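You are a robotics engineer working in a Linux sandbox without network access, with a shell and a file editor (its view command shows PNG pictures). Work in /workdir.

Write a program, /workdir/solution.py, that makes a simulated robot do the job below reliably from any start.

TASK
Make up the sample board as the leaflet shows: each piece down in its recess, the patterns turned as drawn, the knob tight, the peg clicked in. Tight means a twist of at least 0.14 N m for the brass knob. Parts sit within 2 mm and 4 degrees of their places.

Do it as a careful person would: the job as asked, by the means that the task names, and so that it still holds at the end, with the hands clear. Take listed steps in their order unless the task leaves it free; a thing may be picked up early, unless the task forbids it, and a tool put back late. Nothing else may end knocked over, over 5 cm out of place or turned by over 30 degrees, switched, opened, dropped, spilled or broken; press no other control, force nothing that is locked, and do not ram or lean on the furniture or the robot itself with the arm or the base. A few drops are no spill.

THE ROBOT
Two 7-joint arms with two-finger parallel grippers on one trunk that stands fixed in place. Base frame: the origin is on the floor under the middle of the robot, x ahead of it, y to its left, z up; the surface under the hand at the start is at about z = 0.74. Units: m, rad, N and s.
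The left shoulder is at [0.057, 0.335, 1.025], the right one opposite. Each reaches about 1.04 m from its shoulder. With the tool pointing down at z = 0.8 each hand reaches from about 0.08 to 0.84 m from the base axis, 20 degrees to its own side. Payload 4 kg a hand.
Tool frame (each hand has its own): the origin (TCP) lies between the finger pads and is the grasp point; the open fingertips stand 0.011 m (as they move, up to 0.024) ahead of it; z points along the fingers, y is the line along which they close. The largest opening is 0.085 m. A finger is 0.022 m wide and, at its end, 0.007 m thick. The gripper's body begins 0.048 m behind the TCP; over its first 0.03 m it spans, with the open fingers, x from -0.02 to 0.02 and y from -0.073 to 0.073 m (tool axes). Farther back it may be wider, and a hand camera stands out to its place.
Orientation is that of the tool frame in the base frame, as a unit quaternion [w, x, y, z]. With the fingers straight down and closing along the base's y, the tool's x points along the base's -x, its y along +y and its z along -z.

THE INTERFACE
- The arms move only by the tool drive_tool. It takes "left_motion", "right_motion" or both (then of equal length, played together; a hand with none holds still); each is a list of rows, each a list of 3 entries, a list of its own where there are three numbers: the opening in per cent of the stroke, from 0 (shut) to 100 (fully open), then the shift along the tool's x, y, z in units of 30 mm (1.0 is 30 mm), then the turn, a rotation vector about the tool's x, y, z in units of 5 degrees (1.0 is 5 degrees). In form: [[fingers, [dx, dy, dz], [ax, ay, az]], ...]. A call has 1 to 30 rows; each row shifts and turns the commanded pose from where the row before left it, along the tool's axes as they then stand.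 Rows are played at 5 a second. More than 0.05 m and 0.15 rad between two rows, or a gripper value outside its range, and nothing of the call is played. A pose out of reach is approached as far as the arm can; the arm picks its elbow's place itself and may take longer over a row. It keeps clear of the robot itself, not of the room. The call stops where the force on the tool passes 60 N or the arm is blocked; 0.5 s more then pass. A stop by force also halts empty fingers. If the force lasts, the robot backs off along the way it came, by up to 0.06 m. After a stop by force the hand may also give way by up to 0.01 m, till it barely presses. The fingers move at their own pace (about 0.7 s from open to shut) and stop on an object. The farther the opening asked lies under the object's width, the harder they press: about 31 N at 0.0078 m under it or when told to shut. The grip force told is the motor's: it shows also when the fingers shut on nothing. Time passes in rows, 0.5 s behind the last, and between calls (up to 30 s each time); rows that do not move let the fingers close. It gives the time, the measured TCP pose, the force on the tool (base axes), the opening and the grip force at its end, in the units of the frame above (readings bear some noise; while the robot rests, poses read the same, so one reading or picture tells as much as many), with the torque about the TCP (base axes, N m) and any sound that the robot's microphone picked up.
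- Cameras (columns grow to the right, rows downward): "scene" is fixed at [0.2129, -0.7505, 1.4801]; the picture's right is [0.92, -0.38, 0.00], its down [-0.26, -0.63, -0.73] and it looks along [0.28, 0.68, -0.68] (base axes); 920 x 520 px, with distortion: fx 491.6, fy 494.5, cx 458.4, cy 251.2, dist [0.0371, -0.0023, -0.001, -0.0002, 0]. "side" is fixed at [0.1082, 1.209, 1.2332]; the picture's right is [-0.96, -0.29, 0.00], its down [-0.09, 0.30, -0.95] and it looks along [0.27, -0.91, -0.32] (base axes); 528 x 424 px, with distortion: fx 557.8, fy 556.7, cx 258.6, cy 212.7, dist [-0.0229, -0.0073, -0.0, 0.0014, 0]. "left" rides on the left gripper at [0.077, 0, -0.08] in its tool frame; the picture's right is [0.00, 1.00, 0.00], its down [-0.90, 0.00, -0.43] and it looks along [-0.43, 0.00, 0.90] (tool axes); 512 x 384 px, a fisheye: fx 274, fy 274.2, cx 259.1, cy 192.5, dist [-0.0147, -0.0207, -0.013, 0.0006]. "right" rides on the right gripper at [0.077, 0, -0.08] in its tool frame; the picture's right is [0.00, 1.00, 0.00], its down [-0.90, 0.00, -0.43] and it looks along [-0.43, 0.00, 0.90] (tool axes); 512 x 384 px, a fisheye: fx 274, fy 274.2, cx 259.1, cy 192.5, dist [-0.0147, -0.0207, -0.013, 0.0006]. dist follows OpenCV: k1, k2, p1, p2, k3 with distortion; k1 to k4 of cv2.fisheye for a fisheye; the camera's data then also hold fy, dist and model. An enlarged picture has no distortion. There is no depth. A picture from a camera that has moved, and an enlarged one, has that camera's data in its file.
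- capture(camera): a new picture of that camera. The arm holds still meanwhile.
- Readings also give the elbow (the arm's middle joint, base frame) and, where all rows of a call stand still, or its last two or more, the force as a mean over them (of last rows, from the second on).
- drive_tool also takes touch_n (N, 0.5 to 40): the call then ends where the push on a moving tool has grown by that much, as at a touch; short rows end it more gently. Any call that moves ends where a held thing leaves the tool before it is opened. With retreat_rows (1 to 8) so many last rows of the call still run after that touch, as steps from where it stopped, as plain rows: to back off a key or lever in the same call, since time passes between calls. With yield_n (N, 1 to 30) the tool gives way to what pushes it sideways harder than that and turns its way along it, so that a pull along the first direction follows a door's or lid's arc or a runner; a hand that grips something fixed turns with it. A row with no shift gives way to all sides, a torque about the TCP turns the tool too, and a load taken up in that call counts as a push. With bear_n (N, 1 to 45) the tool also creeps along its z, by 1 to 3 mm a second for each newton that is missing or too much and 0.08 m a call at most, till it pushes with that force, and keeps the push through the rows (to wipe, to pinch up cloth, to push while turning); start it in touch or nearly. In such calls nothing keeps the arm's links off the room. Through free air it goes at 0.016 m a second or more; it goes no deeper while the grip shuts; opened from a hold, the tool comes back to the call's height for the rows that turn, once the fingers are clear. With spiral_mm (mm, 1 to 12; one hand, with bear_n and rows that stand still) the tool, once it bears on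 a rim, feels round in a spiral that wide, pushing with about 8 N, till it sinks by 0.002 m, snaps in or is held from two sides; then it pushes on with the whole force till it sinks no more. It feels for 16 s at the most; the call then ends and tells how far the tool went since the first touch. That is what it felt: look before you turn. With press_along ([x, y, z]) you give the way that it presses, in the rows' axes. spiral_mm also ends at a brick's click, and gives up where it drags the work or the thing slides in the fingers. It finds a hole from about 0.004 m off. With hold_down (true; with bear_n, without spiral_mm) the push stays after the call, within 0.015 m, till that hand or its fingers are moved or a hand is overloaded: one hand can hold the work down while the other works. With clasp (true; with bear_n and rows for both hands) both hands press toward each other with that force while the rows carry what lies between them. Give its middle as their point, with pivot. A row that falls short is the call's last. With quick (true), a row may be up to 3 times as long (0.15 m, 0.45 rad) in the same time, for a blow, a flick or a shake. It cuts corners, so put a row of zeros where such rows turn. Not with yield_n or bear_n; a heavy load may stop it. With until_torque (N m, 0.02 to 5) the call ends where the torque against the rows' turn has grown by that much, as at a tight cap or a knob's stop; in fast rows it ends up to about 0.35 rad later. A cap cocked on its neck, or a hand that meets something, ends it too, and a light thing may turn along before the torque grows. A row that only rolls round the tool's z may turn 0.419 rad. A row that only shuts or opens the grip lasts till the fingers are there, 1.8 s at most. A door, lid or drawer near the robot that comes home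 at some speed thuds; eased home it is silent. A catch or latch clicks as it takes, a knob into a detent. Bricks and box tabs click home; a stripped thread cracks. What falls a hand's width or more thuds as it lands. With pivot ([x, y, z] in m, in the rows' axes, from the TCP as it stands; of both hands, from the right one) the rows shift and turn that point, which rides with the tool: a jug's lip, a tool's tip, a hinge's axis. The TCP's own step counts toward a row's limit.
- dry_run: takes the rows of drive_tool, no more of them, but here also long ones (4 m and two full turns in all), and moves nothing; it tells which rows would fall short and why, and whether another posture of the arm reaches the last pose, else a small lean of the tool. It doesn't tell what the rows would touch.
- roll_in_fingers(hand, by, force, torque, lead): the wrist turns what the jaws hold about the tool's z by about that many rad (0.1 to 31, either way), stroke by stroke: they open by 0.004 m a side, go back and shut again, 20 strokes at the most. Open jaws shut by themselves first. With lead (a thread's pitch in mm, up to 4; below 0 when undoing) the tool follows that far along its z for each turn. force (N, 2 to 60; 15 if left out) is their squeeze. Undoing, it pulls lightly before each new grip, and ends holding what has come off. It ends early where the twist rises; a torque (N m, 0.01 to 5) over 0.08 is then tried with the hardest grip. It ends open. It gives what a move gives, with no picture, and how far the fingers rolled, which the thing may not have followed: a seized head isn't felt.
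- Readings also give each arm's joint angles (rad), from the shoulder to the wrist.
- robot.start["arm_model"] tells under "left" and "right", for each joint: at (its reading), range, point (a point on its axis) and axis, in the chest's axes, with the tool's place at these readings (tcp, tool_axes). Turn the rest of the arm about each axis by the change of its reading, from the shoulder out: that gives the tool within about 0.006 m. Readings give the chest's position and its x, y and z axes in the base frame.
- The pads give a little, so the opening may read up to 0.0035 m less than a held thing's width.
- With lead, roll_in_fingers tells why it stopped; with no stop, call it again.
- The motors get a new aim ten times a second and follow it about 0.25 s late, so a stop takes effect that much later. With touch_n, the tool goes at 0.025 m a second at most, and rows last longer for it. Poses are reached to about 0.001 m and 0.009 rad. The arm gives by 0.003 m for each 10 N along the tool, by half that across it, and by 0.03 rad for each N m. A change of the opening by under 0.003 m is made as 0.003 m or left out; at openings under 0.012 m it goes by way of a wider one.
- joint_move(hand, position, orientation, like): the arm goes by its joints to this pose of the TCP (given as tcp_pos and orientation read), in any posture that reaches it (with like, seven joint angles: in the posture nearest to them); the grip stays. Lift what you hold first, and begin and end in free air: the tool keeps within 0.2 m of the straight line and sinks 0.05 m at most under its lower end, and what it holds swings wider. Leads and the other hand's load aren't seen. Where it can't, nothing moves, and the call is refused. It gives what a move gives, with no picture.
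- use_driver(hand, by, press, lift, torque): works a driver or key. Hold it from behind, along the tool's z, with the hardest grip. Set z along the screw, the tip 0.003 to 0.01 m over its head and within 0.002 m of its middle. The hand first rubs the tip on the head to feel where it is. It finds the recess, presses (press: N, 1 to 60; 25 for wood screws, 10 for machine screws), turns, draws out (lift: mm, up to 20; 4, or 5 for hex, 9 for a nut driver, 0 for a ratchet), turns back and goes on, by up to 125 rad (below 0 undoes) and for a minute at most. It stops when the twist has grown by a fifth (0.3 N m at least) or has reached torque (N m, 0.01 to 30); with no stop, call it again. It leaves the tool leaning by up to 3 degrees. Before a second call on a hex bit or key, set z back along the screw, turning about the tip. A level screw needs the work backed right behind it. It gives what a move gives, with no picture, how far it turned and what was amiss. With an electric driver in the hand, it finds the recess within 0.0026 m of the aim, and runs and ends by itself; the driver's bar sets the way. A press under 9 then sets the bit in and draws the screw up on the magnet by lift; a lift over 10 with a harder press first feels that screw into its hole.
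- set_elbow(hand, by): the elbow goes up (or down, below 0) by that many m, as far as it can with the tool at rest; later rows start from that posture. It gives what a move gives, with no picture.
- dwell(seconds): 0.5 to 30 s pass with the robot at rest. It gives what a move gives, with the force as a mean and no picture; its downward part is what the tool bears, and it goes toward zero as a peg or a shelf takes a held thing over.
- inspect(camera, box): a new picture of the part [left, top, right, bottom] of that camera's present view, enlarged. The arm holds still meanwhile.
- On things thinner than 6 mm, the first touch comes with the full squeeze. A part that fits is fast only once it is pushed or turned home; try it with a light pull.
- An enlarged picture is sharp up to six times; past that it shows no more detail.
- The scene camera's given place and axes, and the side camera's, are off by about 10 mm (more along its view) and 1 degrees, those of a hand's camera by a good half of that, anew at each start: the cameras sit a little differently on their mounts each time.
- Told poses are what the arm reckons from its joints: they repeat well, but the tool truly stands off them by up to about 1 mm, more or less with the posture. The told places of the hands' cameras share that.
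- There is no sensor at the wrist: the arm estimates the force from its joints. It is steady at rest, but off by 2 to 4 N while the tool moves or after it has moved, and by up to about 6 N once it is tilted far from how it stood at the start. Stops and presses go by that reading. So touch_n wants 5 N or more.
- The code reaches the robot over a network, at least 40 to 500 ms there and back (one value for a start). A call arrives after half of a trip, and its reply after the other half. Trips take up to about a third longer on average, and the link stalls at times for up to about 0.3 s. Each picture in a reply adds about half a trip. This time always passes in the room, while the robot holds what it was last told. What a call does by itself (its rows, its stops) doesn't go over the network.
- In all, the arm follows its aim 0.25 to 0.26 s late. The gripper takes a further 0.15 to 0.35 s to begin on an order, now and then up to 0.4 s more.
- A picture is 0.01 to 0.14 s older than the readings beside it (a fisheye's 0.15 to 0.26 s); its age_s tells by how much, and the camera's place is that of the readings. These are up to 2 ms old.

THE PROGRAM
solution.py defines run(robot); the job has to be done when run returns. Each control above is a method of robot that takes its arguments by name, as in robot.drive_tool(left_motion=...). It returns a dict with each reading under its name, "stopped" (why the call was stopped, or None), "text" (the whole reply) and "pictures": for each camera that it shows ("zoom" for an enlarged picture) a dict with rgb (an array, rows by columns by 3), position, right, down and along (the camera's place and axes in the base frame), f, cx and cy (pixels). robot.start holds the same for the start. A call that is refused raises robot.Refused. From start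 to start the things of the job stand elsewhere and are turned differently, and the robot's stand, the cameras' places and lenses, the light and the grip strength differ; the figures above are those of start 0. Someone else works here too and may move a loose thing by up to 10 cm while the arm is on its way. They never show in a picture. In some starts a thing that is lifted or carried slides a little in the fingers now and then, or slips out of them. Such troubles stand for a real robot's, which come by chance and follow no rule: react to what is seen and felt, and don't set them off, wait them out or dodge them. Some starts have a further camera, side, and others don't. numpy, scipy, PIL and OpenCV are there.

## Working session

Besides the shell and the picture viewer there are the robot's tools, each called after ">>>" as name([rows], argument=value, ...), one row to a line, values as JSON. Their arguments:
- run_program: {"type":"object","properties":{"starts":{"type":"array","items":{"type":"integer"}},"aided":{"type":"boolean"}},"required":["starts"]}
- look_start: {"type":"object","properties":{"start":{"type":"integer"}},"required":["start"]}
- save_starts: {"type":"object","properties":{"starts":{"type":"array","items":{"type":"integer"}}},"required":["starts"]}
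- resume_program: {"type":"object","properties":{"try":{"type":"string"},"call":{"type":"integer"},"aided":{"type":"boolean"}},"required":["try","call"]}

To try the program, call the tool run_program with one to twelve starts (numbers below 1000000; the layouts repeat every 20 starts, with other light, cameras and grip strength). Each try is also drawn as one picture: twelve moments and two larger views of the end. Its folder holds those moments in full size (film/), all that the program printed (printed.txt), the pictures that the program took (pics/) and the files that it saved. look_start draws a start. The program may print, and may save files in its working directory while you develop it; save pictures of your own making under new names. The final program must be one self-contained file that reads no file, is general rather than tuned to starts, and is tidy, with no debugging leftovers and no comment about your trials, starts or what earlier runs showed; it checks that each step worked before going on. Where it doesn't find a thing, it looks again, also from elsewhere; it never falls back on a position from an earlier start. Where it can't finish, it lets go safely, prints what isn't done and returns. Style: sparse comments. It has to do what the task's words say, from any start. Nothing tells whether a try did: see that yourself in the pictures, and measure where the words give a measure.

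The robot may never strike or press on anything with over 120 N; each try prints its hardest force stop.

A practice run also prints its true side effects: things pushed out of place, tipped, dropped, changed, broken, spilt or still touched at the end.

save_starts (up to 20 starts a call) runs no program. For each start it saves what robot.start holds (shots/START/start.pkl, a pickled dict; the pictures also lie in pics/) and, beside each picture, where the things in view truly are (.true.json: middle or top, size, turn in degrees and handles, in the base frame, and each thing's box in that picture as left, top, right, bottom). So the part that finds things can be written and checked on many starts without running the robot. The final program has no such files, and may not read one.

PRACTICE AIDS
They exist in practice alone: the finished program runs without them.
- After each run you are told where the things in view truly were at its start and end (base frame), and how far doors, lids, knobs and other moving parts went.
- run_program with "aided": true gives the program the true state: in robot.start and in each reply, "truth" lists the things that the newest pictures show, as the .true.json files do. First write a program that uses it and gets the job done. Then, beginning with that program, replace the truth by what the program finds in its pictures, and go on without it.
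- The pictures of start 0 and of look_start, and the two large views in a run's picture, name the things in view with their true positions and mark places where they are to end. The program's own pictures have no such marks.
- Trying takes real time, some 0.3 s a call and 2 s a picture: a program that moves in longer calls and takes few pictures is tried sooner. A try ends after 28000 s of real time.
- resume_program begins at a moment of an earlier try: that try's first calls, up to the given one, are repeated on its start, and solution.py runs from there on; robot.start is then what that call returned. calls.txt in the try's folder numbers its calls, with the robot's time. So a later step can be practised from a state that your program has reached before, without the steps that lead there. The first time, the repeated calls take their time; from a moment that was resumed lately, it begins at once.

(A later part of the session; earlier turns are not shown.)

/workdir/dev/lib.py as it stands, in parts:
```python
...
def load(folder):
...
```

>>> run_program(starts=[33,41,45,46,49,50,52,54,55,57], aided=true)

```text
start 33: the program ran to its end; ended at 875 s after 389 calls; force stops 0; side effects: none; picture: runs/016_start33/film.png
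truly, at the start (base frame, m): sample board middle [0.488, 0.04, 0.755], turned -90.0 degrees; white tile middle [0.447, 0.426, 0.755], turned 153.0 degrees; white tile middle [0.388, -0.296, 0.755], turned 104.0 degrees; white tile middle [0.312, 0.25, 0.752], turned -140.0 degrees; white tile middle [0.365, -0.412, 0.755], turned 160.0 degrees; white tile middle [0.538, 0.3, 0.755], turned 31.0 degrees; white tile middle [0.419, -0.197, 0.755], turned -87.0 degrees; white tile middle [0.422, 0.259, 0.755], turned -170.0 degrees; white tile middle [0.427, -0.367, 0.755], turned -87.0 degrees; brass trim middle [0.533, 0.361, 0.755], turned -173.0 degrees; patterned tile middle [0.356, 0.328, 0.755], turned 70.0 degrees; patterned tile middle [0.344, -0.2, 0.755], turned -87.0 degrees; patterned tile middle [0.527, 0.225, 0.755], turned -80.0 degrees; patterned tile middle [0.58, -0.232, 0.755], turned 96.0 degrees; cream paint sample middle [0.583, -0.148, 0.755], turned -18.0 degrees; yellow paint sample middle [0.386, 0.503, 0.751], turned -8.0 degrees
truly, at the end (base frame, m): sample board middle [0.488, 0.04, 0.755], turned -90.0 degrees; white tile middle [0.379, 0.045, 0.76], turned 90.0 degrees; white tile middle [0.44, 0.045, 0.76], turned -180.0 degrees; white tile middle [0.44, 0.095, 0.76], turned 180.0 degrees; white tile middle [0.378, 0.144, 0.76], turned -90.0 degrees; white tile middle [0.379, 0.095, 0.76], turned 0.0 degrees; white tile middle [0.379, -0.006, 0.76], turned -90.0 degrees; white tile middle [0.44, 0.145, 0.76], turned 180.0 degrees; white tile middle [0.44, -0.005, 0.76], turned 0.0 degrees; brass trim middle [0.485, 0.07, 0.76], turned 90.0 degrees; patterned tile middle [0.531, 0.145, 0.76], turned 0.0 degrees; patterned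 tile middle [0.53, -0.006, 0.76], turned -180.0 degrees; patterned tile middle [0.53, 0.095, 0.76], turned -90.0 degrees; patterned tile middle [0.53, 0.045, 0.76], turned 90.0 degrees; cream paint sample middle [0.591, 0.137, 0.76], turned 90.0 degrees; yellow paint sample middle [0.591, 0.07, 0.76], turned -90.0 degrees
Setback: the patterned tile slipped out of the fingers
The sample board is made up.
sim 875 cpu 54

start 41: the program ran to its end; ended at 876 s after 418 calls; force stops 0; side effects: none; picture: runs/016_start41/film.png
truly, at the start (base frame, m): sample board middle [0.452, 0.033, 0.755], turned -88.0 degrees; white tile middle [0.335, 0.482, 0.755], turned -28.0 degrees; white tile middle [0.398, -0.214, 0.755], turned -88.0 degrees; white tile middle [0.359, 0.283, 0.755], turned 115.0 degrees; white tile middle [0.535, -0.397, 0.755], turned 92.0 degrees; white tile middle [0.443, 0.353, 0.755], turned -90.0 degrees; white tile middle [0.46, -0.194, 0.755], turned -92.0 degrees; white tile middle [0.559, 0.239, 0.755], turned 144.0 degrees; white tile middle [0.454, -0.364, 0.755], turned -92.0 degrees; brass trim middle [0.604, 0.44, 0.755], turned -66.0 degrees; patterned tile middle [0.414, 0.535, 0.746], turned -179.0 degrees; patterned tile middle [0.38, -0.377, 0.755], turned 97.0 degrees; patterned tile middle [0.443, 0.268, 0.755], turned -90.0 degrees; patterned tile middle [0.457, -0.279, 0.755], turned -92.0 degrees; cream paint sample middle [0.631, -0.398, 0.755], turned 2.0 degrees; yellow paint sample middle [0.334, 0.362, 0.755], turned -41.0 degrees
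truly, at the end (base frame, m): sample board middle [0.452, 0.033, 0.755], turned -89.0 degrees; white tile middle [0.402, 0.087, 0.76], turned -89.0 degrees; white tile middle [0.404, 0.037, 0.76], turned 92.0 degrees; white tile middle [0.34, 0.135, 0.76], turned 91.0 degrees; white tile middle [0.343, -0.015, 0.76], turned -178.0 degrees; white tile middle [0.401, 0.137, 0.76], turned -88.0 degrees; white tile middle [0.405, -0.013, 0.76], turned -88.0 degrees; white tile middle [0.342, 0.035, 0.76], turned 91.0 degrees; white tile middle [0.34, 0.086, 0.76], turned 2.0 degrees; brass trim middle [0.448, 0.063, 0.76], turned -89.0 degrees; patterned tile middle [0.494, 0.039, 0.76], turned 91.0 degrees; patterned tile middle [0.495, -0.011, 0.76], turned -178.0 degrees; patterned tile middle [0.492, 0.089, 0.76], turned -89.0 degrees; patterned tile middle [0.491, 0.139, 0.76], turned 1.0 degrees; cream paint sample middle [0.552, 0.132, 0.76], turned 91.0 degrees; yellow paint sample middle [0.554, 0.065, 0.76], turned -89.0 degrees
Setback: the white tile has slid too far in the fingers
Setback: the cream sample is no longer where it was
Setback: the cream sample is no longer where it was
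Setback: the cream sample is no longer where it was
Setback: the cream sample is no longer where it was
Setback: the patterned tile is no longer where it was
The sample board is made up.
sim 876 cpu 62

start 45: the program ran to its end; ended at 1323 s after 607 calls; force stops 0; side effects: none; picture: runs/016_start45/film.png
truly, at the start (base frame, m): sample board middle [0.488, -0.06, 0.755], turned -90.0 degrees; white tile middle [0.332, 0.37, 0.752], turned 175.0 degrees; white tile middle [0.369, -0.385, 0.755], turned -89.0 degrees; white tile middle [0.384, 0.129, 0.755], turned 89.0 degrees; white tile middle [0.507, -0.513, 0.755], turned -6.0 degrees; white tile middle [0.527, 0.193, 0.755], turned 30.0 degrees; white tile middle [0.402, -0.281, 0.755], turned 40.0 degrees; white tile middle [0.466, 0.382, 0.755], turned -22.0 degrees; white tile middle [0.382, -0.519, 0.755], turned 55.0 degrees; brass trim middle [0.591, 0.301, 0.755], turned 98.0 degrees; patterned tile middle [0.353, 0.26, 0.755], turned 91.0 degrees; patterned tile middle [0.321, -0.26, 0.754], turned 20.0 degrees; patterned tile middle [0.457, 0.178, 0.755], turned -90.0 degrees; patterned tile middle [0.444, -0.383, 0.755], turned -89.0 degrees; cream paint sample middle [0.517, -0.297, 0.755], turned -89.0 degrees; yellow paint sample middle [0.614, 0.153, 0.755], turned -51.0 degrees
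truly, at the end (base frame, m): sample board middle [0.488, -0.06, 0.755], turned -90.0 degrees; white tile middle [0.44, -0.006, 0.76], turned 90.0 degrees; white tile middle [0.44, -0.055, 0.76], turned -90.0 degrees; white tile middle [0.44, 0.045, 0.76], turned 180.0 degrees; white tile middle [0.378, -0.105, 0.76], turned 90.0 degrees; white tile middle [0.379, 0.045, 0.76], turned 0.0 degrees; white tile middle [0.44, -0.105, 0.76], turned 90.0 degrees; white tile middle [0.378, -0.005, 0.76], turned -90.0 degrees; white tile middle [0.378, -0.055, 0.76], turned 180.0 degrees; brass trim middle [0.484, -0.03, 0.76], turned 90.0 degrees; patterned tile middle [0.53, -0.055, 0.76], turned 90.0 degrees; patterned tile middle [0.53, 0.045, 0.76], turned 0.0 degrees; patterned tile middle [0.53, -0.005, 0.76], turned -90.0 degrees; patterned tile middle [0.53, -0.105, 0.76], turned -180.0 degrees; cream paint sample middle [0.591, 0.037, 0.76], turned -90.0 degrees; yellow paint sample middle [0.591, -0.03, 0.76], turned -90.0 degrees
Setback: the white tile has slid too far in the fingers
Setback: the white tile slipped out of the fingers
Setback: the patterned tile is no longer where it was
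Setback: the patterned tile slipped out of the fingers
Setback: the marble sample slipped out of the fingers
Setback: the place for the knob is not where it was
Setback: the peg is no longer where it was
Setback: the orange sample has left its place
Setback: the orange sample is not down in its place
Setback: the orange sample is not down in its place
The sample board is made up.
sim 1323 cpu 86

start 46: the program ran to its end; ended at 19 s after 11 calls; force stops 0; side effects: none; picture: runs/016_start46/film.png
truly, at the start (base frame, m): sample board middle [0.488, 0.023, 0.755], turned -90.0 degrees; white tile middle [0.312, 0.42, 0.752], turned -59.0 degrees; white tile middle [0.347, -0.303, 0.755], turned -88.0 degrees; white tile middle [0.329, 0.228, 0.755], turned -172.0 degrees; white tile middle [0.316, -0.418, 0.755], turned -131.0 degrees; white tile middle [0.443, 0.353, 0.755], turned -90.0 degrees; white tile middle [0.419, -0.216, 0.755], turned -88.0 degrees; white tile middle [0.443, 0.438, 0.755], turned -90.0 degrees; white tile middle [0.491, -0.398, 0.755], turned -36.0 degrees; brass trim middle [0.639, 0.384, 0.753], turned -110.0 degrees; patterned tile middle [0.368, 0.353, 0.755], turned -90.0 degrees; patterned tile middle [0.35, -0.234, 0.755], turned -121.0 degrees; patterned tile middle [0.443, 0.268, 0.755], turned -90.0 degrees; patterned tile middle [0.422, -0.301, 0.755], turned -88.0 degrees; cream paint sample middle [0.494, -0.214, 0.755], turned -88.0 degrees; yellow paint sample middle [0.515, 0.304, 0.755], turned -153.0 degrees
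truly, at the end (base frame, m): sample board middle [0.488, 0.023, 0.755], turned -90.0 degrees; white tile middle [0.312, 0.42, 0.752], turned -59.0 degrees; white tile middle [0.347, -0.303, 0.755], turned -88.0 degrees; white tile middle [0.329, 0.228, 0.755], turned -172.0 degrees; white tile middle [0.316, -0.418, 0.755], turned -131.0 degrees; white tile middle [0.443, 0.353, 0.755], turned -90.0 degrees; white tile middle [0.419, -0.216, 0.755], turned -88.0 degrees; white tile middle [0.443, 0.438, 0.755], turned -90.0 degrees; white tile middle [0.491, -0.398, 0.755], turned -36.0 degrees; brass trim middle [0.639, 0.384, 0.753], turned -110.0 degrees; patterned tile middle [0.368, 0.353, 0.755], turned -90.0 degrees; patterned tile middle [0.35, -0.234, 0.755], turned -121.0 degrees; patterned tile middle [0.443, 0.268, 0.755], turned -90.0 degrees; patterned tile middle [0.422, -0.301, 0.755], turned -88.0 degrees; cream paint sample middle [0.494, -0.214, 0.755], turned -88.0 degrees; yellow paint sample middle [0.515, 0.304, 0.755], turned -153.0 degrees
Setback: the left hand was held up on its way
Setback: the left hand was held up on its way
Setback: the left hand was held up on its way
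Not done: trim, white tile, white tile, white tile, white tile, white tile, white tile, white tile, white tile, cream sample, yellow sample, orange sample, patterned tile, patterned tile, patterned tile, patterned tile, marble sample, wood sample, knob, peg.
sim 19 cpu 0

start 49: the program ran to its end; ended at 801 s after 364 calls; force stops 0; side effects: none; picture: runs/016_start49/film.png
truly, at the start (base frame, m): sample board middle [0.538, -0.06, 0.755], turned -90.0 degrees; white tile middle [0.412, 0.383, 0.755], turned -162.0 degrees; white tile middle [0.682, -0.39, 0.754], turned -24.0 degrees; white tile middle [0.385, 0.141, 0.755], turned 138.0 degrees; white tile middle [0.365, -0.471, 0.752], turned -124.0 degrees; white tile middle [0.504, 0.241, 0.755], turned 86.0 degrees; white tile middle [0.496, -0.311, 0.755], turned -14.0 degrees; white tile middle [0.502, 0.339, 0.755], turned -77.0 degrees; white tile middle [0.601, -0.472, 0.755], turned -36.0 degrees; brass trim middle [0.646, 0.389, 0.754], turned 78.0 degrees; patterned tile middle [0.603, 0.163, 0.755], turned 148.0 degrees; patterned tile middle [0.589, -0.241, 0.755], turned -92.0 degrees; patterned tile middle [0.476, 0.17, 0.755], turned -93.0 degrees; patterned tile middle [0.451, -0.474, 0.755], turned 180.0 degrees; cream paint sample middle [0.603, -0.329, 0.755], turned -57.0 degrees; yellow paint sample middle [0.67, 0.238, 0.754], turned 30.0 degrees
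truly, at the end (base frame, m): sample board middle [0.538, -0.06, 0.755], turned -90.0 degrees; white tile middle [0.491, 0.045, 0.76], turned 180.0 degrees; white tile middle [0.491, -0.055, 0.76], turned -90.0 degrees; white tile middle [0.428, -0.055, 0.76], turned 90.0 degrees; white tile middle [0.491, -0.005, 0.76], turned 0.0 degrees; white tile middle [0.428, -0.005, 0.76], turned 90.0 degrees; white tile middle [0.49, -0.105, 0.76], turned 0.0 degrees; white tile middle [0.428, 0.045, 0.76], turned -90.0 degrees; white tile middle [0.428, -0.106, 0.76], turned 0.0 degrees; brass trim middle [0.535, -0.03, 0.76], turned 90.0 degrees; patterned tile middle [0.58, -0.056, 0.76], turned 90.0 degrees; patterned tile middle [0.581, 0.045, 0.76], turned 0.0 degrees; patterned tile middle [0.58, -0.006, 0.76], turned -90.0 degrees; patterned tile middle [0.58, -0.105, 0.76], turned -180.0 degrees; cream paint sample middle [0.641, 0.037, 0.76], turned -90.0 degrees; yellow paint sample middle [0.641, -0.031, 0.76], turned -90.0 degrees
Setback: the yellow sample is no longer where it was
Setback: the marble sample needs another hold
The sample board is made up.
sim 801 cpu 57

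start 50: the program ran to its end; ended at 722 s after 450 calls; force stops 0; side effects: none; picture: runs/016_start50/film.png
truly, at the start (base frame, m): sample board middle [0.422, -0.104, 0.755], turned -87.0 degrees; white tile middle [0.47, 0.246, 0.755], turned -171.0 degrees; white tile middle [0.456, -0.344, 0.755], turned -92.0 degrees; white tile middle [0.317, 0.09, 0.755], turned 94.0 degrees; white tile middle [0.497, -0.54, 0.755], turned 92.0 degrees; white tile middle [0.374, 0.198, 0.755], turned 6.0 degrees; white tile middle [0.296, -0.508, 0.755], turned 10.0 degrees; white tile middle [0.386, 0.309, 0.755], turned 177.0 degrees; white tile middle [0.388, -0.568, 0.753], turned 167.0 degrees; brass trim middle [0.537, 0.198, 0.755], turned -91.0 degrees; patterned tile middle [0.285, 0.167, 0.755], turned -156.0 degrees; patterned tile middle [0.266, -0.317, 0.752], turned -135.0 degrees; patterned tile middle [0.386, 0.115, 0.755], turned -91.0 degrees; patterned tile middle [0.449, -0.433, 0.755], turned -134.0 degrees; cream paint sample middle [0.516, -0.301, 0.755], turned 88.0 degrees; yellow paint sample middle [0.474, 0.154, 0.755], turned -144.0 degrees
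truly, at the end (base frame, m): sample board middle [0.422, -0.104, 0.755], turned -87.0 degrees; white tile middle [0.307, -0.005, 0.76], turned -177.0 degrees; white tile middle [0.313, -0.105, 0.76], turned 3.0 degrees; white tile middle [0.374, -0.102, 0.76], turned 93.0 degrees; white tile middle [0.372, -0.051, 0.76], turned -177.0 degrees; white tile middle [0.369, -0.002, 0.76], turned 3.0 degrees; white tile middle [0.315, -0.155, 0.76], turned 93.0 degrees; white tile middle [0.31, -0.055, 0.76], turned 93.0 degrees; white tile middle [0.376, -0.151, 0.76], turned -87.0 degrees; brass trim middle [0.418, -0.074, 0.76], turned -87.0 degrees; patterned tile middle [0.464, -0.097, 0.76], turned 93.0 degrees; patterned tile middle [0.266, -0.317, 0.752], turned -135.0 degrees; patterned tile middle [0.462, -0.046, 0.76], turned -87.0 degrees; patterned tile middle [0.467, -0.147, 0.76], turned -177.0 degrees; cream paint sample middle [0.521, -0.001, 0.76], turned 93.0 degrees; yellow paint sample middle [0.524, -0.068, 0.76], turned -87.0 degrees
Setback: the white tile slipped out of the fingers
Setback: the white tile slipped out of the fingers
Setback: the patterned tile slipped out of the fingers
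Setback: the patterned tile slipped out of the fingers
Setback: the patterned tile slipped out of the fingers
Setback: the left hand was held up on its way
Setback: the left hand was held up on its way
Setback: the left hand was held up on its way
Setback: the left hand was held up on its way
Setback: the left hand was held up on its way
Setback: the left hand was held up on its way
Setback: the left hand was held up on its way
Setback: the left hand was held up on its way
Setback: the left hand was held up on its way
Setback: the left hand was held up on its way
Setback: the left hand was held up on its way
Setback: the left hand was held up on its way
Setback: the left hand was held up on its way
Setback: the left hand was held up on its way
Setback: the left hand was held up on its way
Setback: the left hand was held up on its way
Not done: patterned tile, marble sample, wood sample, knob, peg.
sim 722 cpu 80

start 52: the program ran to its end; ended at 802 s after 367 calls; force stops 0; side effects: none; picture: runs/016_start52/film.png
truly, at the start (base frame, m): sample board middle [0.466, -0.075, 0.755], turned -90.0 degrees; white tile middle [0.606, 0.18, 0.755], turned 101.0 degrees; white tile middle [0.593, -0.379, 0.755], turned 88.0 degrees; white tile middle [0.352, 0.147, 0.755], turned -120.0 degrees; white tile middle [0.361, -0.469, 0.755], turned 20.0 degrees; white tile middle [0.45, 0.226, 0.755], turned -86.0 degrees; white tile middle [0.443, -0.288, 0.755], turned -90.0 degrees; white tile middle [0.46, 0.355, 0.755], turned 106.0 degrees; white tile middle [0.473, -0.444, 0.755], turned -153.0 degrees; brass trim middle [0.605, 0.32, 0.755], turned 119.0 degrees; patterned tile middle [0.332, 0.221, 0.754], turned 5.0 degrees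; patterned tile middle [0.316, -0.28, 0.752], turned -20.0 degrees; patterned tile middle [0.343, 0.306, 0.755], turned -88.0 degrees; patterned tile middle [0.443, -0.373, 0.755], turned -90.0 degrees; cream paint sample middle [0.35, -0.375, 0.755], turned -9.0 degrees; yellow paint sample middle [0.454, 0.158, 0.755], turned 174.0 degrees
truly, at the end (base frame, m): sample board middle [0.466, -0.075, 0.755], turned -90.0 degrees; white tile middle [0.357, 0.029, 0.76], turned 90.0 degrees; white tile middle [0.356, -0.02, 0.76], turned -180.0 degrees; white tile middle [0.418, -0.12, 0.76], turned -180.0 degrees; white tile middle [0.357, -0.12, 0.76], turned 90.0 degrees; white tile middle [0.419, 0.03, 0.76], turned -90.0 degrees; white tile middle [0.418, -0.071, 0.76], turned -90.0 degrees; white tile middle [0.419, -0.02, 0.76], turned 90.0 degrees; white tile middle [0.356, -0.071, 0.76], turned -90.0 degrees; brass trim middle [0.463, -0.045, 0.76], turned 90.0 degrees; patterned tile middle [0.508, -0.12, 0.76], turned 180.0 degrees; patterned tile middle [0.509, -0.07, 0.76], turned 90.0 degrees; patterned tile middle [0.508, 0.03, 0.76], turned 0.0 degrees; patterned tile middle [0.509, -0.021, 0.76], turned -90.0 degrees; cream paint sample middle [0.569, 0.021, 0.76], turned 90.0 degrees; yellow paint sample middle [0.569, -0.045, 0.76], turned 90.0 degrees
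Setback: the white tile slipped out of the fingers
Setback: the marble sample slipped out of the fingers
The sample board is made up.
sim 802 cpu 53

start 54: the program ran to its end; ended at 963 s after 452 calls; force stops 0; side effects: none; picture: runs/016_start54/film.png
truly, at the start (base frame, m): sample board middle [0.538, 0.04, 0.755], turned -90.0 degrees; white tile middle [0.562, 0.504, 0.754], turned -177.0 degrees; white tile middle [0.39, -0.274, 0.755], turned 24.0 degrees; white tile middle [0.384, 0.272, 0.753], turned 104.0 degrees; white tile middle [0.415, -0.351, 0.755], turned 104.0 degrees; white tile middle [0.496, 0.356, 0.755], turned -82.0 degrees; white tile middle [0.487, -0.207, 0.755], turned -89.0 degrees; white tile middle [0.396, 0.411, 0.755], turned -19.0 degrees; white tile middle [0.488, -0.409, 0.755], turned 83.0 degrees; brass trim middle [0.64, 0.401, 0.755], turned 101.0 degrees; patterned tile middle [0.421, 0.346, 0.755], turned -82.0 degrees; patterned tile middle [0.412, -0.209, 0.755], turned -89.0 degrees; patterned tile middle [0.507, 0.272, 0.755], turned -82.0 degrees; patterned tile middle [0.567, -0.276, 0.755], turned -96.0 degrees; cream paint sample middle [0.624, -0.169, 0.755], turned -160.0 degrees; yellow paint sample middle [0.626, 0.234, 0.754], turned -172.0 degrees
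truly, at the end (base frame, m): sample board middle [0.471, 0.01, 0.755], turned -89.0 degrees; white tile middle [0.424, 0.014, 0.76], turned -179.0 degrees; white tile middle [0.425, -0.036, 0.76], turned 92.0 degrees; white tile middle [0.359, 0.112, 0.76], turned 2.0 degrees; white tile middle [0.36, 0.062, 0.76], turned -179.0 degrees; white tile middle [0.42, 0.114, 0.76], turned -88.0 degrees; white tile middle [0.363, -0.037, 0.76], turned -89.0 degrees; white tile middle [0.421, 0.063, 0.76], turned -89.0 degrees; white tile middle [0.361, 0.013, 0.76], turned -179.0 degrees; brass trim middle [0.467, 0.039, 0.76], turned 91.0 degrees; patterned tile middle [0.513, 0.016, 0.76], turned 92.0 degrees; patterned tile middle [0.514, -0.034, 0.76], turned -178.0 degrees; patterned tile middle [0.51, 0.116, 0.76], turned 1.0 degrees; patterned tile middle [0.512, 0.066, 0.76], turned -89.0 degrees; cream paint sample middle [0.571, 0.11, 0.76], turned -88.0 degrees; yellow paint sample middle [0.573, 0.043, 0.76], turned -88.0 degrees
Setback: the board has been moved
Setback: the white tile slipped out of the fingers
Setback: the white tile has slid too far in the fingers
Setback: the white tile slipped out of the fingers
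Setback: the orange sample slipped out of the fingers
Setback: the knob slipped out of the fingers
The sample board is made up.
sim 963 cpu 66

start 55: the program ran to its end; ended at 772 s after 350 calls; force stops 0; side effects: none; picture: runs/016_start55/film.png
truly, at the start (base frame, m): sample board middle [0.488, -0.06, 0.755], turned -90.0 degrees; white tile middle [0.324, 0.369, 0.755], turned 84.0 degrees; white tile middle [0.448, -0.515, 0.752], turned -70.0 degrees; white tile middle [0.323, 0.129, 0.755], turned 72.0 degrees; white tile middle [0.447, -0.333, 0.755], turned 147.0 degrees; white tile middle [0.434, 0.239, 0.755], turned -61.0 degrees; white tile middle [0.422, -0.257, 0.755], turned -96.0 degrees; white tile middle [0.408, 0.376, 0.755], turned 78.0 degrees; white tile middle [0.624, -0.49, 0.755], turned 180.0 degrees; brass trim middle [0.583, 0.203, 0.755], turned 72.0 degrees; patterned tile middle [0.346, 0.257, 0.755], turned -90.0 degrees; patterned tile middle [0.315, -0.248, 0.753], turned -57.0 degrees; patterned tile middle [0.43, 0.153, 0.755], turned -132.0 degrees; patterned tile middle [0.441, -0.433, 0.755], turned -160.0 degrees; cream paint sample middle [0.512, -0.282, 0.755], turned -89.0 degrees; yellow paint sample middle [0.501, 0.173, 0.755], turned -90.0 degrees
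truly, at the end (base frame, m): sample board middle [0.488, -0.06, 0.755], turned -90.0 degrees; white tile middle [0.44, -0.006, 0.76], turned 0.0 degrees; white tile middle [0.441, -0.056, 0.76], turned 0.0 degrees; white tile middle [0.378, -0.106, 0.76], turned 90.0 degrees; white tile middle [0.44, -0.105, 0.76], turned -180.0 degrees; white tile middle [0.378, 0.045, 0.76], turned -90.0 degrees; white tile middle [0.379, -0.006, 0.76], turned -90.0 degrees; white tile middle [0.441, 0.045, 0.76], turned 0.0 degrees; white tile middle [0.378, -0.055, 0.76], turned -90.0 degrees; brass trim middle [0.485, -0.03, 0.76], turned 90.0 degrees; patterned tile middle [0.53, 0.045, 0.76], turned 0.0 degrees; patterned tile middle [0.53, -0.055, 0.76], turned 90.0 degrees; patterned tile middle [0.53, -0.006, 0.76], turned -90.0 degrees; patterned tile middle [0.529, -0.105, 0.76], turned -180.0 degrees; cream paint sample middle [0.59, 0.036, 0.76], turned -90.0 degrees; yellow paint sample middle [0.591, -0.031, 0.76], turned -90.0 degrees
The sample board is made up.
sim 772 cpu 53

start 57: the program ran to its end; ended at 817 s after 383 calls; force stops 0; side effects: none; picture: runs/016_start57/film.png
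truly, at the start (base frame, m): sample board middle [0.438, -0.06, 0.755], turned -90.0 degrees; white tile middle [0.33, 0.396, 0.755], turned -65.0 degrees; white tile middle [0.564, -0.361, 0.755], turned -122.0 degrees; white tile middle [0.298, 0.16, 0.755], turned -124.0 degrees; white tile middle [0.281, -0.437, 0.755], turned 172.0 degrees; white tile middle [0.399, 0.253, 0.755], turned 25.0 degrees; white tile middle [0.399, -0.256, 0.755], turned -158.0 degrees; white tile middle [0.426, 0.38, 0.755], turned 103.0 degrees; white tile middle [0.411, -0.349, 0.755], turned 91.0 degrees; brass trim middle [0.558, 0.292, 0.755], turned 58.0 degrees; patterned tile middle [0.268, 0.291, 0.752], turned -173.0 degrees; patterned tile middle [0.318, -0.25, 0.755], turned -55.0 degrees; patterned tile middle [0.383, 0.186, 0.755], turned -98.0 degrees; patterned tile middle [0.576, -0.524, 0.751], turned 1.0 degrees; cream paint sample middle [0.54, -0.249, 0.755], turned -103.0 degrees; yellow paint sample middle [0.487, 0.141, 0.755], turned -61.0 degrees
truly, at the end (base frame, m): sample board middle [0.438, -0.06, 0.755], turned -90.0 degrees; white tile middle [0.39, -0.005, 0.76], turned -180.0 degrees; white tile middle [0.39, -0.105, 0.76], turned -90.0 degrees; white tile middle [0.39, -0.055, 0.76], turned -180.0 degrees; white tile middle [0.328, -0.105, 0.76], turned -90.0 degrees; white tile middle [0.39, 0.045, 0.76], turned 0.0 degrees; white tile middle [0.328, -0.056, 0.76], turned -90.0 degrees; white tile middle [0.329, 0.045, 0.76], turned 90.0 degrees; white tile middle [0.328, -0.006, 0.76], turned 180.0 degrees; brass trim middle [0.435, -0.03, 0.76], turned 90.0 degrees; patterned tile middle [0.479, -0.105, 0.76], turned 180.0 degrees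; patterned tile middle [0.48, 0.045, 0.76], turned 0.0 degrees; patterned tile middle [0.48, -0.006, 0.76], turned -90.0 degrees; patterned tile middle [0.48, -0.055, 0.76], turned 90.0 degrees; cream paint sample middle [0.541, 0.037, 0.76], turned -90.0 degrees; yellow paint sample middle [0.542, -0.03, 0.76], turned -90.0 degrees
The sample board is made up.
sim 817 cpu 56
```

```bash
cd /workdir/runs; head -8 016_start46/notes.txt | cut -c1-200; head -5 016_start46/texts.txt | cut -c1-260; echo; grep -m1 -B8 -A4 "short" 016_start50/notes.txt | cut -c1-200; grep -m4 "out of reach" 016_start50/texts.txt | cut -c1-260; grep -c "held up" 016_start50/notes.txt;  grep -m1 -B12 "held up" 016_start50/notes.txt | cut -c1-200; cat 01[36]_*/texts.txt | grep "out of reach" | sed 's/.*(row [0-9]*: //; s/; short.*//' | sort | uniq -c
```

```text
    6   short left [-3.8 54.  -2.8] [0.2 0.  3. ] None [ 3.1 -0.9  1.6  1.3  0.9  1.7  1.7] [  59.4  141.5 -233.4   -0.3]
    7   short left [-4.2 53.4 -2.6] [0.3 0.2 2.5] None [ 3.1 -0.8  1.6  1.3  0.8  1.7  1.7] [  59.4  141.6 -232.7   -0.6]
    8   short left [-3.3 53.4 -1.8] [ 0.6 -0.3  2.5] None [ 3.1 -0.8  1.6  1.3  0.9  1.7  1.7] [  59.3  140.6 -232.6   -0.4]
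    8 TROUBLE the left hand was held up on its way
    9   short left [-8.4 62.6 -1.9] [ 0.6  0.  32. ] None [ 3.1 -0.8  1.6  1.3  0.9  1.7  1.7] [  59.5  141.2 -231.8   -0.5]
   10   short left [-6.8 62.6 -1.6] [ 0.9  0.1 31.2] None [ 3.1 -0.8  1.7  1.3  0.9  1.7  1.7] [  59.6  140.9 -230.9   -1. ]
   11   short left [-6.1 62.1 -0.4] [ 1.3 -0.2 30.6] None [ 3.1 -0.8  1.6  1.3  0.9  1.7  1.7] [  59.5  140.1 -229.7   -0.7]
   11 TROUBLE the left hand was held up on its way
    6 left hand out of reach, approached as far as the arm can: row 7 (row 7: joint 1 at its end (1 is at the shoulder); short by 0.012 m and 0.017 rad)
    7 left hand out of reach, approached as far as the arm can: row 1 (row 1: joint 1 at its end (1 is at the shoulder); short by 0.026 m and 0.017 rad)
    8 left hand out of reach, approached as far as the arm can: row 1 (row 1: joint 1 at its end (1 is at the shoulder); short by 0.026 m and 0.017 rad)
    9 left hand out of reach, approached as far as the arm can: row 2 (row 2: joint 1 at its end (1 is at the shoulder); short by 0.032 m and 0.122 rad)
   10 left hand out of reach, approached as far as the arm can: row 1 (row 1: joint 1 at its end (1 is at the shoulder); short by 0.031 m and 0.122 rad)

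  648 PICK right patterned tile [464.8 -93.7 763.8] lean 10 1.00
  652  refind 0.83 [-0.1 -0.3 -0.5] 6.96 7.14
  657  grip False 45.10 [ 0.3  0.7 -0.9] [ 0.1 -0.6  0. ] 0.00
  659  held 0.94 [-0.5 -0.   0.5] [-0.   1.5  0. ]
  659  board 0.88 [ 0.2 -0.1  0.1] [ 0.4  0.8 -0.5]
  663  touch [-0.3  0.6  0.3] [-0.2 -0.2 -0.1] [ 0.  -1.   1.3]
  665  seated 0.92 [-0.5  0.  -0.2] -0.01 0.48 True
  670 PICK left patterned tile [ 265.4 -318.   751.6] lean 0 0.00
  675   short left [ 12.9 100.4  23.2] [  0.6   1.  -17.3] None [ 0.8  1.1 -1.1  1.3  1.1  1.4  1.7] [  58.5   97.5 -221.    20.5]
  676   short left [ 13.1 100.8  23.7] [  0.8   1.  -17.5] None [ 0.8  1.1 -1.1  1.3  1.1  1.4  1.7] [  58.3   96.9 -220.9   20.4]
  676   short left [ 13.1 100.8  23.7] [  0.8   1.  -17.5] None [ 0.8  1.1 -1.1  1.3  1.1  1.4  1.7] [  58.3   96.9 -220.9   20.4]
  676 TROUBLE the left hand was held up on its way
  676 PICK left patterned tile [ 265.4 -318.   751.6] lean 0 0.00
  675 left hand out of reach, approached as far as the arm can: row 20 (row 20: the arm would meet the other arm; short by 0.015 m and 0.052 rad)
  676 left hand out of reach, approached as far as the arm can: row 1 (row 1: the arm would meet the other arm; short by 0.035 m and 0.105 rad)
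  676 left hand out of reach, approached as far as the arm can: row 1 (row 1: the arm would meet the other arm; short by 0.035 m and 0.105 rad)
  677 left hand out of reach, approached as far as the arm can: row 2 (row 2: the arm would meet the other arm; short by 0.035 m and 0.14 rad)
16
  648 missing []
  648 PICK right patterned tile [464.8 -93.7 763.8] lean 10 1.00
  652  refind 0.83 [-0.1 -0.3 -0.5] 6.96 7.14
  657  grip False 45.10 [ 0.3  0.7 -0.9] [ 0.1 -0.6  0. ] 0.00
  659  held 0.94 [-0.5 -0.   0.5] [-0.   1.5  0. ]
  659  board 0.88 [ 0.2 -0.1  0.1] [ 0.4  0.8 -0.5]
  663  touch [-0.3  0.6  0.3] [-0.2 -0.2 -0.1] [ 0.  -1.   1.3]
  665  seated 0.92 [-0.5  0.  -0.2] -0.01 0.48 True
  670 PICK left patterned tile [ 265.4 -318.   751.6] lean 0 0.00
  675   short left [ 12.9 100.4  23.2] [  0.6   1.  -17.3] None [ 0.8  1.1 -1.1  1.3  1.1  1.4  1.7] [  58.5   97.5 -221.    20.5]
  676   short left [ 13.1 100.8  23.7] [  0.8   1.  -17.5] None [ 0.8  1.1 -1.1  1.3  1.1  1.4  1.7] [  58.3   96.9 -220.9   20.4]
  676   short left [ 13.1 100.8  23.7] [  0.8   1.  -17.5] None [ 0.8  1.1 -1.1  1.3  1.1  1.4  1.7] [  58.3   96.9 -220.9   20.4]
  676 TROUBLE the left hand was held up on its way
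      9 joint 1 at its end (1 is at the shoulder)
     48 the arm would meet the other arm
```

View /workdir/runs/016_start46/film.png

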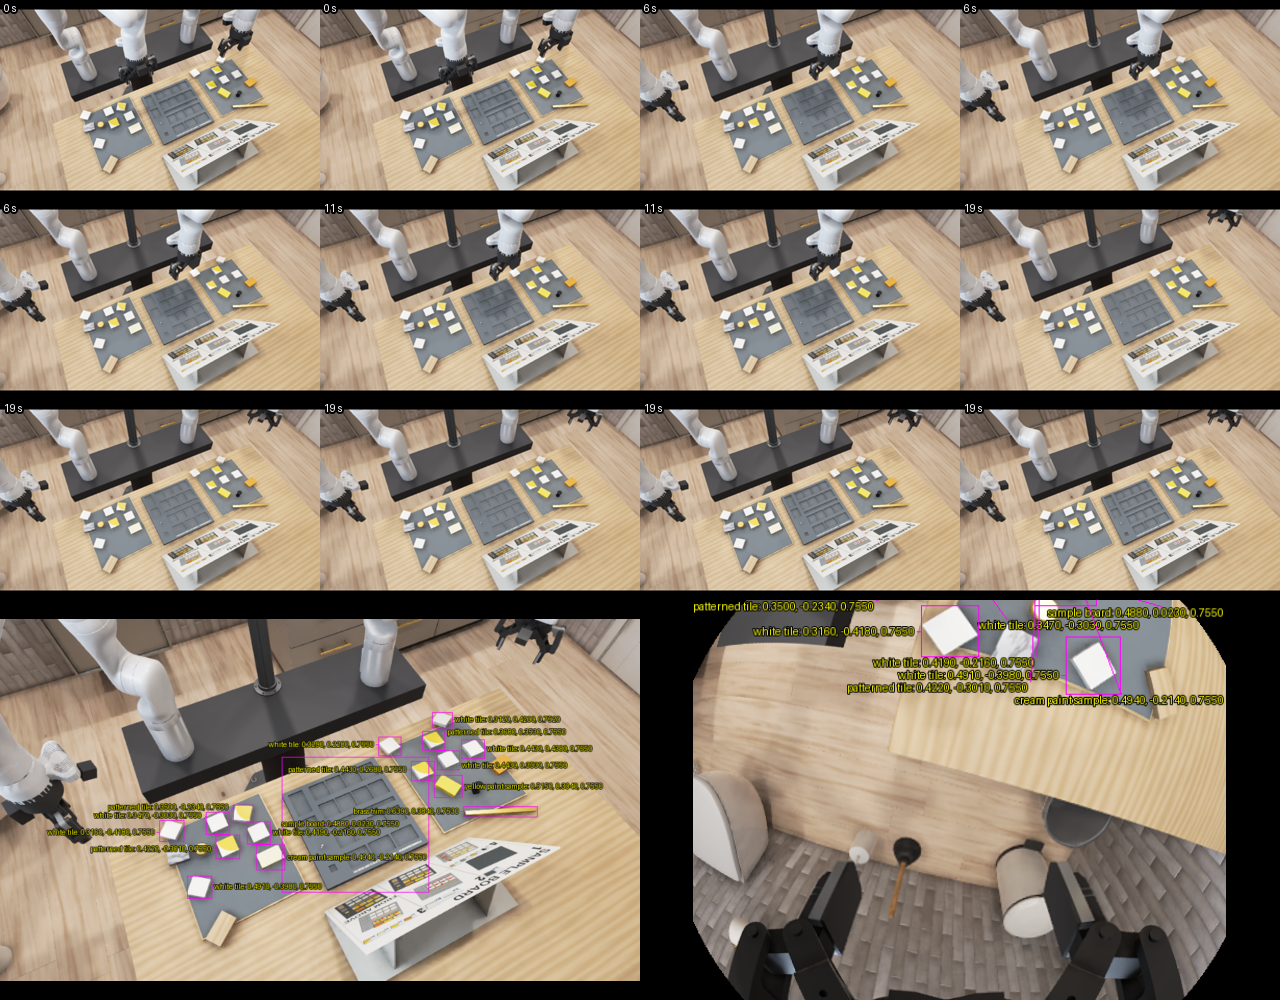

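```bash
cd /workdir/dev && python3 - <<'E'
import pickle,numpy as np
np.set_printoptions(precision=2,suppress=True,linewidth=200)
for s in range(20):
    d=pickle.load(open(f'../shots/{s}/start.pkl','rb'))
    print(s,np.array(d['left_joint angles']),np.array(d['left_tcp_pos']),np.array(d['right_joint angles']),np.array(d['right_tcp_pos']))
for h in('left','right'):
  m=d['arm_model'][h]
  for k in m: print(h,k,np.array(m[k]).round(3).tolist())
E
```

```text
0 [-0.52  0.51 -1.09  1.53  0.46  1.37  2.53] [0.48 0.25 1.03] [ 0.3   0.39 -0.37  1.36  0.14  1.42  2.47] [ 0.45 -0.09  1.06]
1 [-0.61  0.56 -1.19  1.62  0.53  1.33  2.48] [0.47 0.27 1.  ] [-0.12  0.58 -0.76  1.42  0.4   1.3   2.47] [ 0.52 -0.17  0.99]
2 [-0.41  0.37 -0.83  1.43  0.28  1.46  2.72] [0.48 0.26 1.07] [-0.02  0.58 -0.7   1.33  0.37  1.36  2.47] [ 0.52 -0.14  1.01]
3 [ 0.16  0.31 -0.45  1.42  0.13  1.44  2.54] [0.44 0.13 1.07] [-0.56  0.57 -1.22  1.53  0.55  1.42  2.45] [ 0.48 -0.25  1.03]
4 [-0.02  0.25 -0.55  1.51  0.13  1.42  2.61] [0.43 0.18 1.08] [-0.23  0.57 -0.89  1.44  0.45  1.34  2.46] [ 0.51 -0.19  1.  ]
5 [-0.12  0.43 -0.61  1.36  0.24  1.42  2.66] [0.5  0.2  1.05] [-0.25  0.29 -0.83  1.56  0.21  1.39  2.54] [ 0.42 -0.18  1.07]
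6 [-0.66  0.44 -1.18  1.46  0.4   1.51  2.64] [0.46 0.29 1.08] [-0.24  0.57 -0.89  1.46  0.45  1.32  2.46] [ 0.51 -0.19  1.  ]
7 [ 0.13  0.35 -0.53  1.41  0.18  1.43  2.48] [0.44 0.12 1.07] [-0.6   0.62 -1.34  1.49  0.6   1.5   2.4 ] [ 0.48 -0.26  1.05]
8 [-0.14  0.49 -0.71  1.39  0.32  1.37  2.57] [0.51 0.19 1.03] [-0.46  0.56 -1.12  1.48  0.5   1.42  2.46] [ 0.49 -0.23  1.03]
9 [-0.39  0.65 -1.    1.45  0.55  1.34  2.5 ] [0.53 0.24 0.98] [-0.15  0.32 -0.77  1.53  0.22  1.38  2.5 ] [ 0.43 -0.17  1.06]
10 [ 0.33  0.4  -0.38  1.29  0.14  1.47  2.45] [0.45 0.08 1.07] [-0.8   0.62 -1.51  1.55  0.62  1.55  2.43] [ 0.45 -0.3   1.06]
11 [ 0.05  0.3  -0.52  1.51  0.15  1.38  2.56] [0.43 0.15 1.06] [-0.12  0.58 -0.78  1.41  0.41  1.32  2.46] [ 0.52 -0.17  0.99]
12 [ 0.06  0.23 -0.42  1.5   0.09  1.43  2.65] [0.42 0.18 1.08] [-0.21  0.54 -0.85  1.4   0.4   1.38  2.5 ] [ 0.51 -0.19  1.02]
13 [-0.27  0.54 -0.9   1.45  0.42  1.35  2.49] [0.5  0.2  1.01] [-0.41  0.52 -1.01  1.5   0.45  1.36  2.52] [ 0.49 -0.23  1.02]
14 [-0.34  0.51 -0.85  1.59  0.4   1.23  2.56] [0.49 0.23 0.98] [-0.07  0.55 -0.72  1.32  0.35  1.41  2.5 ] [ 0.52 -0.16  1.03]
15 [-0.37  0.58 -0.82  1.46  0.43  1.28  2.66] [0.53 0.27 0.98] [-0.18  0.3  -0.78  1.55  0.21  1.38  2.53] [ 0.42 -0.18  1.06]
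16 [-0.1   0.33 -0.42  1.44  0.13  1.4   2.82] [0.48 0.25 1.06] [-0.18  0.57 -0.83  1.44  0.42  1.31  2.46] [ 0.51 -0.18  1.  ]
17 [-0.48  0.58 -1.2   1.44  0.54  1.49  2.43] [0.49 0.23 1.05] [-0.15  0.3  -0.79  1.46  0.22  1.46  2.51] [ 0.43 -0.17  1.09]
18 [-0.31  0.49 -0.73  1.46  0.33  1.32  2.7 ] [0.52 0.26 1.01] [-0.23  0.51 -0.81  1.44  0.37  1.35  2.54] [ 0.5  -0.2   1.02]
19 [-0.07  0.29 -0.66  1.44  0.17  1.47  2.55] [0.43 0.16 1.09] [-0.52  0.6  -1.18  1.56  0.56  1.36  2.42] [ 0.49 -0.24  1.01]
left at [-0.065, 0.286, -0.662, 1.444, 0.175, 1.471, 2.547]
left range [[-3.054, 3.054], [-2.199, 2.199], [-3.054, 3.054], [0.035, 2.531], [-3.054, 3.054], [-2.042, 2.042], [-3.054, 3.054]]
left point [[0.06, 0.33, -0.128], [0.06, 0.335, 0.0], [0.118, 0.346, 0.202], [0.174, 0.344, 0.405], [0.343, 0.223, 0.385], [0.43, 0.164, 0.375], [0.43, 0.164, 0.207]]
left axis [[0.0, 0.0, -1.0], [-0.065, 0.998, 0.0], [0.281, 0.018, 0.96], [0.537, 0.826, -0.173], [0.824, -0.557, -0.099], [0.56, 0.829, 0.0], [0.0, 0.0, -1.0]]Traceback (most recent call last):
  File "<stdin>", line 8, in <module>
numpy._core._exceptions._UFuncOutputCastingError: Cannot cast ufunc 'multiply' output from dtype('float64') to dtype('bool') with casting rule 'same_kind'
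```

>>> save_starts(starts=[46,26,66,86,106,50,30,70,90,110,27,47,67,21,61,81,43,63,37,77])

```text
shots/46: start.pkl, pics/000_scene.true.json, pics/000_right.true.json, pics/000_left.true.json, pics/000_side.true.json
shots/26: start.pkl, pics/000_scene.true.json, pics/000_right.true.json, pics/000_left.true.json, pics/000_side.true.json
shots/66: start.pkl, pics/000_scene.true.json, pics/000_right.true.json, pics/000_left.true.json, pics/000_side.true.json
shots/86: start.pkl, pics/000_scene.true.json, pics/000_right.true.json, pics/000_left.true.json, pics/000_side.true.json
shots/106: start.pkl, pics/000_scene.true.json, pics/000_right.true.json, pics/000_left.true.json, pics/000_side.true.json
shots/50: start.pkl, pics/000_scene.true.json, pics/000_right.true.json, pics/000_left.true.json, pics/000_side.true.json
shots/30: start.pkl, pics/000_scene.true.json, pics/000_right.true.json, pics/000_left.true.json, pics/000_side.true.json
shots/70: start.pkl, pics/000_scene.true.json, pics/000_right.true.json, pics/000_left.true.json, pics/000_side.true.json
shots/90: start.pkl, pics/000_scene.true.json, pics/000_right.true.json, pics/000_left.true.json, pics/000_side.true.json
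shots/110: start.pkl, pics/000_scene.true.json, pics/000_right.true.json, pics/000_left.true.json, pics/000_side.true.json
shots/27: start.pkl, pics/000_scene.true.json, pics/000_right.true.json, pics/000_left.true.json, pics/000_side.true.json
shots/47: start.pkl, pics/000_scene.true.json, pics/000_right.true.json, pics/000_left.true.json, pics/000_side.true.json
shots/67: start.pkl, pics/000_scene.true.json, pics/000_right.true.json, pics/000_left.true.json, pics/000_side.true.json
shots/21: start.pkl, pics/000_scene.true.json, pics/000_right.true.json, pics/000_left.true.json, pics/000_side.true.json
shots/61: start.pkl, pics/000_scene.true.json, pics/000_right.true.json, pics/000_left.true.json, pics/000_side.true.json
shots/81: start.pkl, pics/000_scene.true.json, pics/000_right.true.json, pics/000_left.true.json, pics/000_side.true.json
shots/43: start.pkl, pics/000_scene.true.json, pics/000_right.true.json, pics/000_left.true.json, pics/000_side.true.json
shots/63: start.pkl, pics/000_scene.true.json, pics/000_right.true.json, pics/000_left.true.json, pics/000_side.true.json
shots/37: start.pkl, pics/000_scene.true.json, pics/000_right.true.json, pics/000_left.true.json, pics/000_side.true.json
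shots/77: start.pkl, pics/000_scene.true.json, pics/000_right.true.json, pics/000_left.true.json, pics/000_side.true.json
```

```bash
cd /workdir/dev && python3 - <<'E'
import pickle,numpy as np
np.set_printoptions(precision=2,suppress=True,linewidth=200)
for s in [46, 26, 66, 86, 106, 50, 30, 70, 90, 110, 27, 47, 67, 21, 61, 81, 43, 63, 37, 77]:
    d=pickle.load(open(f'../shots/{s}/start.pkl','rb'))
    print(s,np.array(d['left_joint angles']),np.array(d['left_tcp_pos']),np.array(d['right_joint angles']))
E
```

```text
46 [ 2.32 -0.81  1.4   1.65  0.8   1.64  2.22] [0.46 0.29 1.04] [ 0.    0.35 -0.68  1.41  0.22  1.45  2.46]
26 [-0.42  0.41 -0.89  1.45  0.32  1.44  2.67] [0.48 0.26 1.06] [ 0.14  0.36 -0.56  1.33  0.19  1.5   2.46]
66 [-0.21  0.46 -0.68  1.54  0.3   1.24  2.62] [0.5  0.22 0.99] [-0.1   0.34 -0.76  1.47  0.23  1.42  2.47]
86 [-0.22  0.41 -0.67  1.46  0.26  1.36  2.68] [0.49 0.23 1.04] [ 0.27  0.38 -0.41  1.39  0.15  1.4   2.47]
106 [-0.67  0.46 -1.19  1.5   0.42  1.48  2.61] [0.46 0.29 1.07] [-0.23  0.56 -0.87  1.47  0.43  1.31  2.47]
50 [ 0.24  0.64 -0.46  1.2   0.28  1.37  2.46] [0.54 0.08 0.99] [-0.8   0.58 -1.48  1.52  0.58  1.56  2.47]
30 [ 0.24  0.38 -0.43  1.43  0.16  1.37  2.47] [0.45 0.1  1.04] [-0.87  0.59 -1.54  1.54  0.59  1.58  2.48]
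70 [-0.02  0.55 -0.68  1.29  0.34  1.41  2.5 ] [0.52 0.15 1.03] [-0.56  0.58 -1.22  1.52  0.54  1.43  2.45]
90 [ 0.1   0.53 -0.49  1.28  0.24  1.39  2.56] [0.53 0.14 1.02] [ 0.68  0.48  1.19  1.57 -0.45  1.4  -2.59]
110 [ 0.12  0.35 -0.52  1.5   0.18  1.34  2.49] [0.44 0.13 1.04] [-0.56  0.56 -1.12  1.43  0.5   1.46  2.59]
27 [ 0.1   0.38 -0.59  1.44  0.21  1.38  2.44] [0.45 0.12 1.05] [-0.29  0.56 -0.91  1.52  0.46  1.27  2.47]
47 [ 0.02  0.33 -0.63  1.46  0.2   1.41  2.49] [0.44 0.14 1.07] [-0.35  0.56 -0.98  1.5   0.47  1.34  2.47]
67 [-0.24  0.53 -0.85  1.44  0.4   1.35  2.51] [0.51 0.2  1.01] [-0.24  0.52 -0.86  1.4   0.39  1.4   2.52]
21 [-0.46  0.59 -1.21  1.41  0.55  1.51  2.42] [0.49 0.23 1.05] [-0.2   0.57 -0.84  1.47  0.43  1.29  2.46]
61 [-0.1   0.2  -0.55  1.57  0.1   1.41  2.68] [0.41 0.2  1.08] [-0.11  0.33 -0.78  1.43  0.23  1.47  2.48]
81 [-0.77  0.49 -1.34  1.49  0.48  1.54  2.58] [0.45 0.3  1.08] [-0.36  0.59 -1.03  1.5   0.51  1.34  2.43]
43 [-0.06  0.52 -0.62  1.44  0.3   1.29  2.56] [0.51 0.18 1.  ] [-0.72  0.55 -1.39  1.47  0.54  1.57  2.49]
63 [-0.15  0.56 -0.84  1.32  0.41  1.44  2.48] [0.52 0.17 1.04] [-0.47  0.56 -1.19  1.39  0.51  1.52  2.46]
37 [-0.06  0.36 -0.74  1.49  0.24  1.39  2.45] [0.44 0.14 1.06] [-0.27  0.29 -0.87  1.52  0.22  1.43  2.54]
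77 [ 0.1   0.32 -0.52  1.43  0.16  1.43  2.52] [0.44 0.14 1.07] [-0.47  0.61 -0.99  1.41  0.51  1.4   2.62]
```

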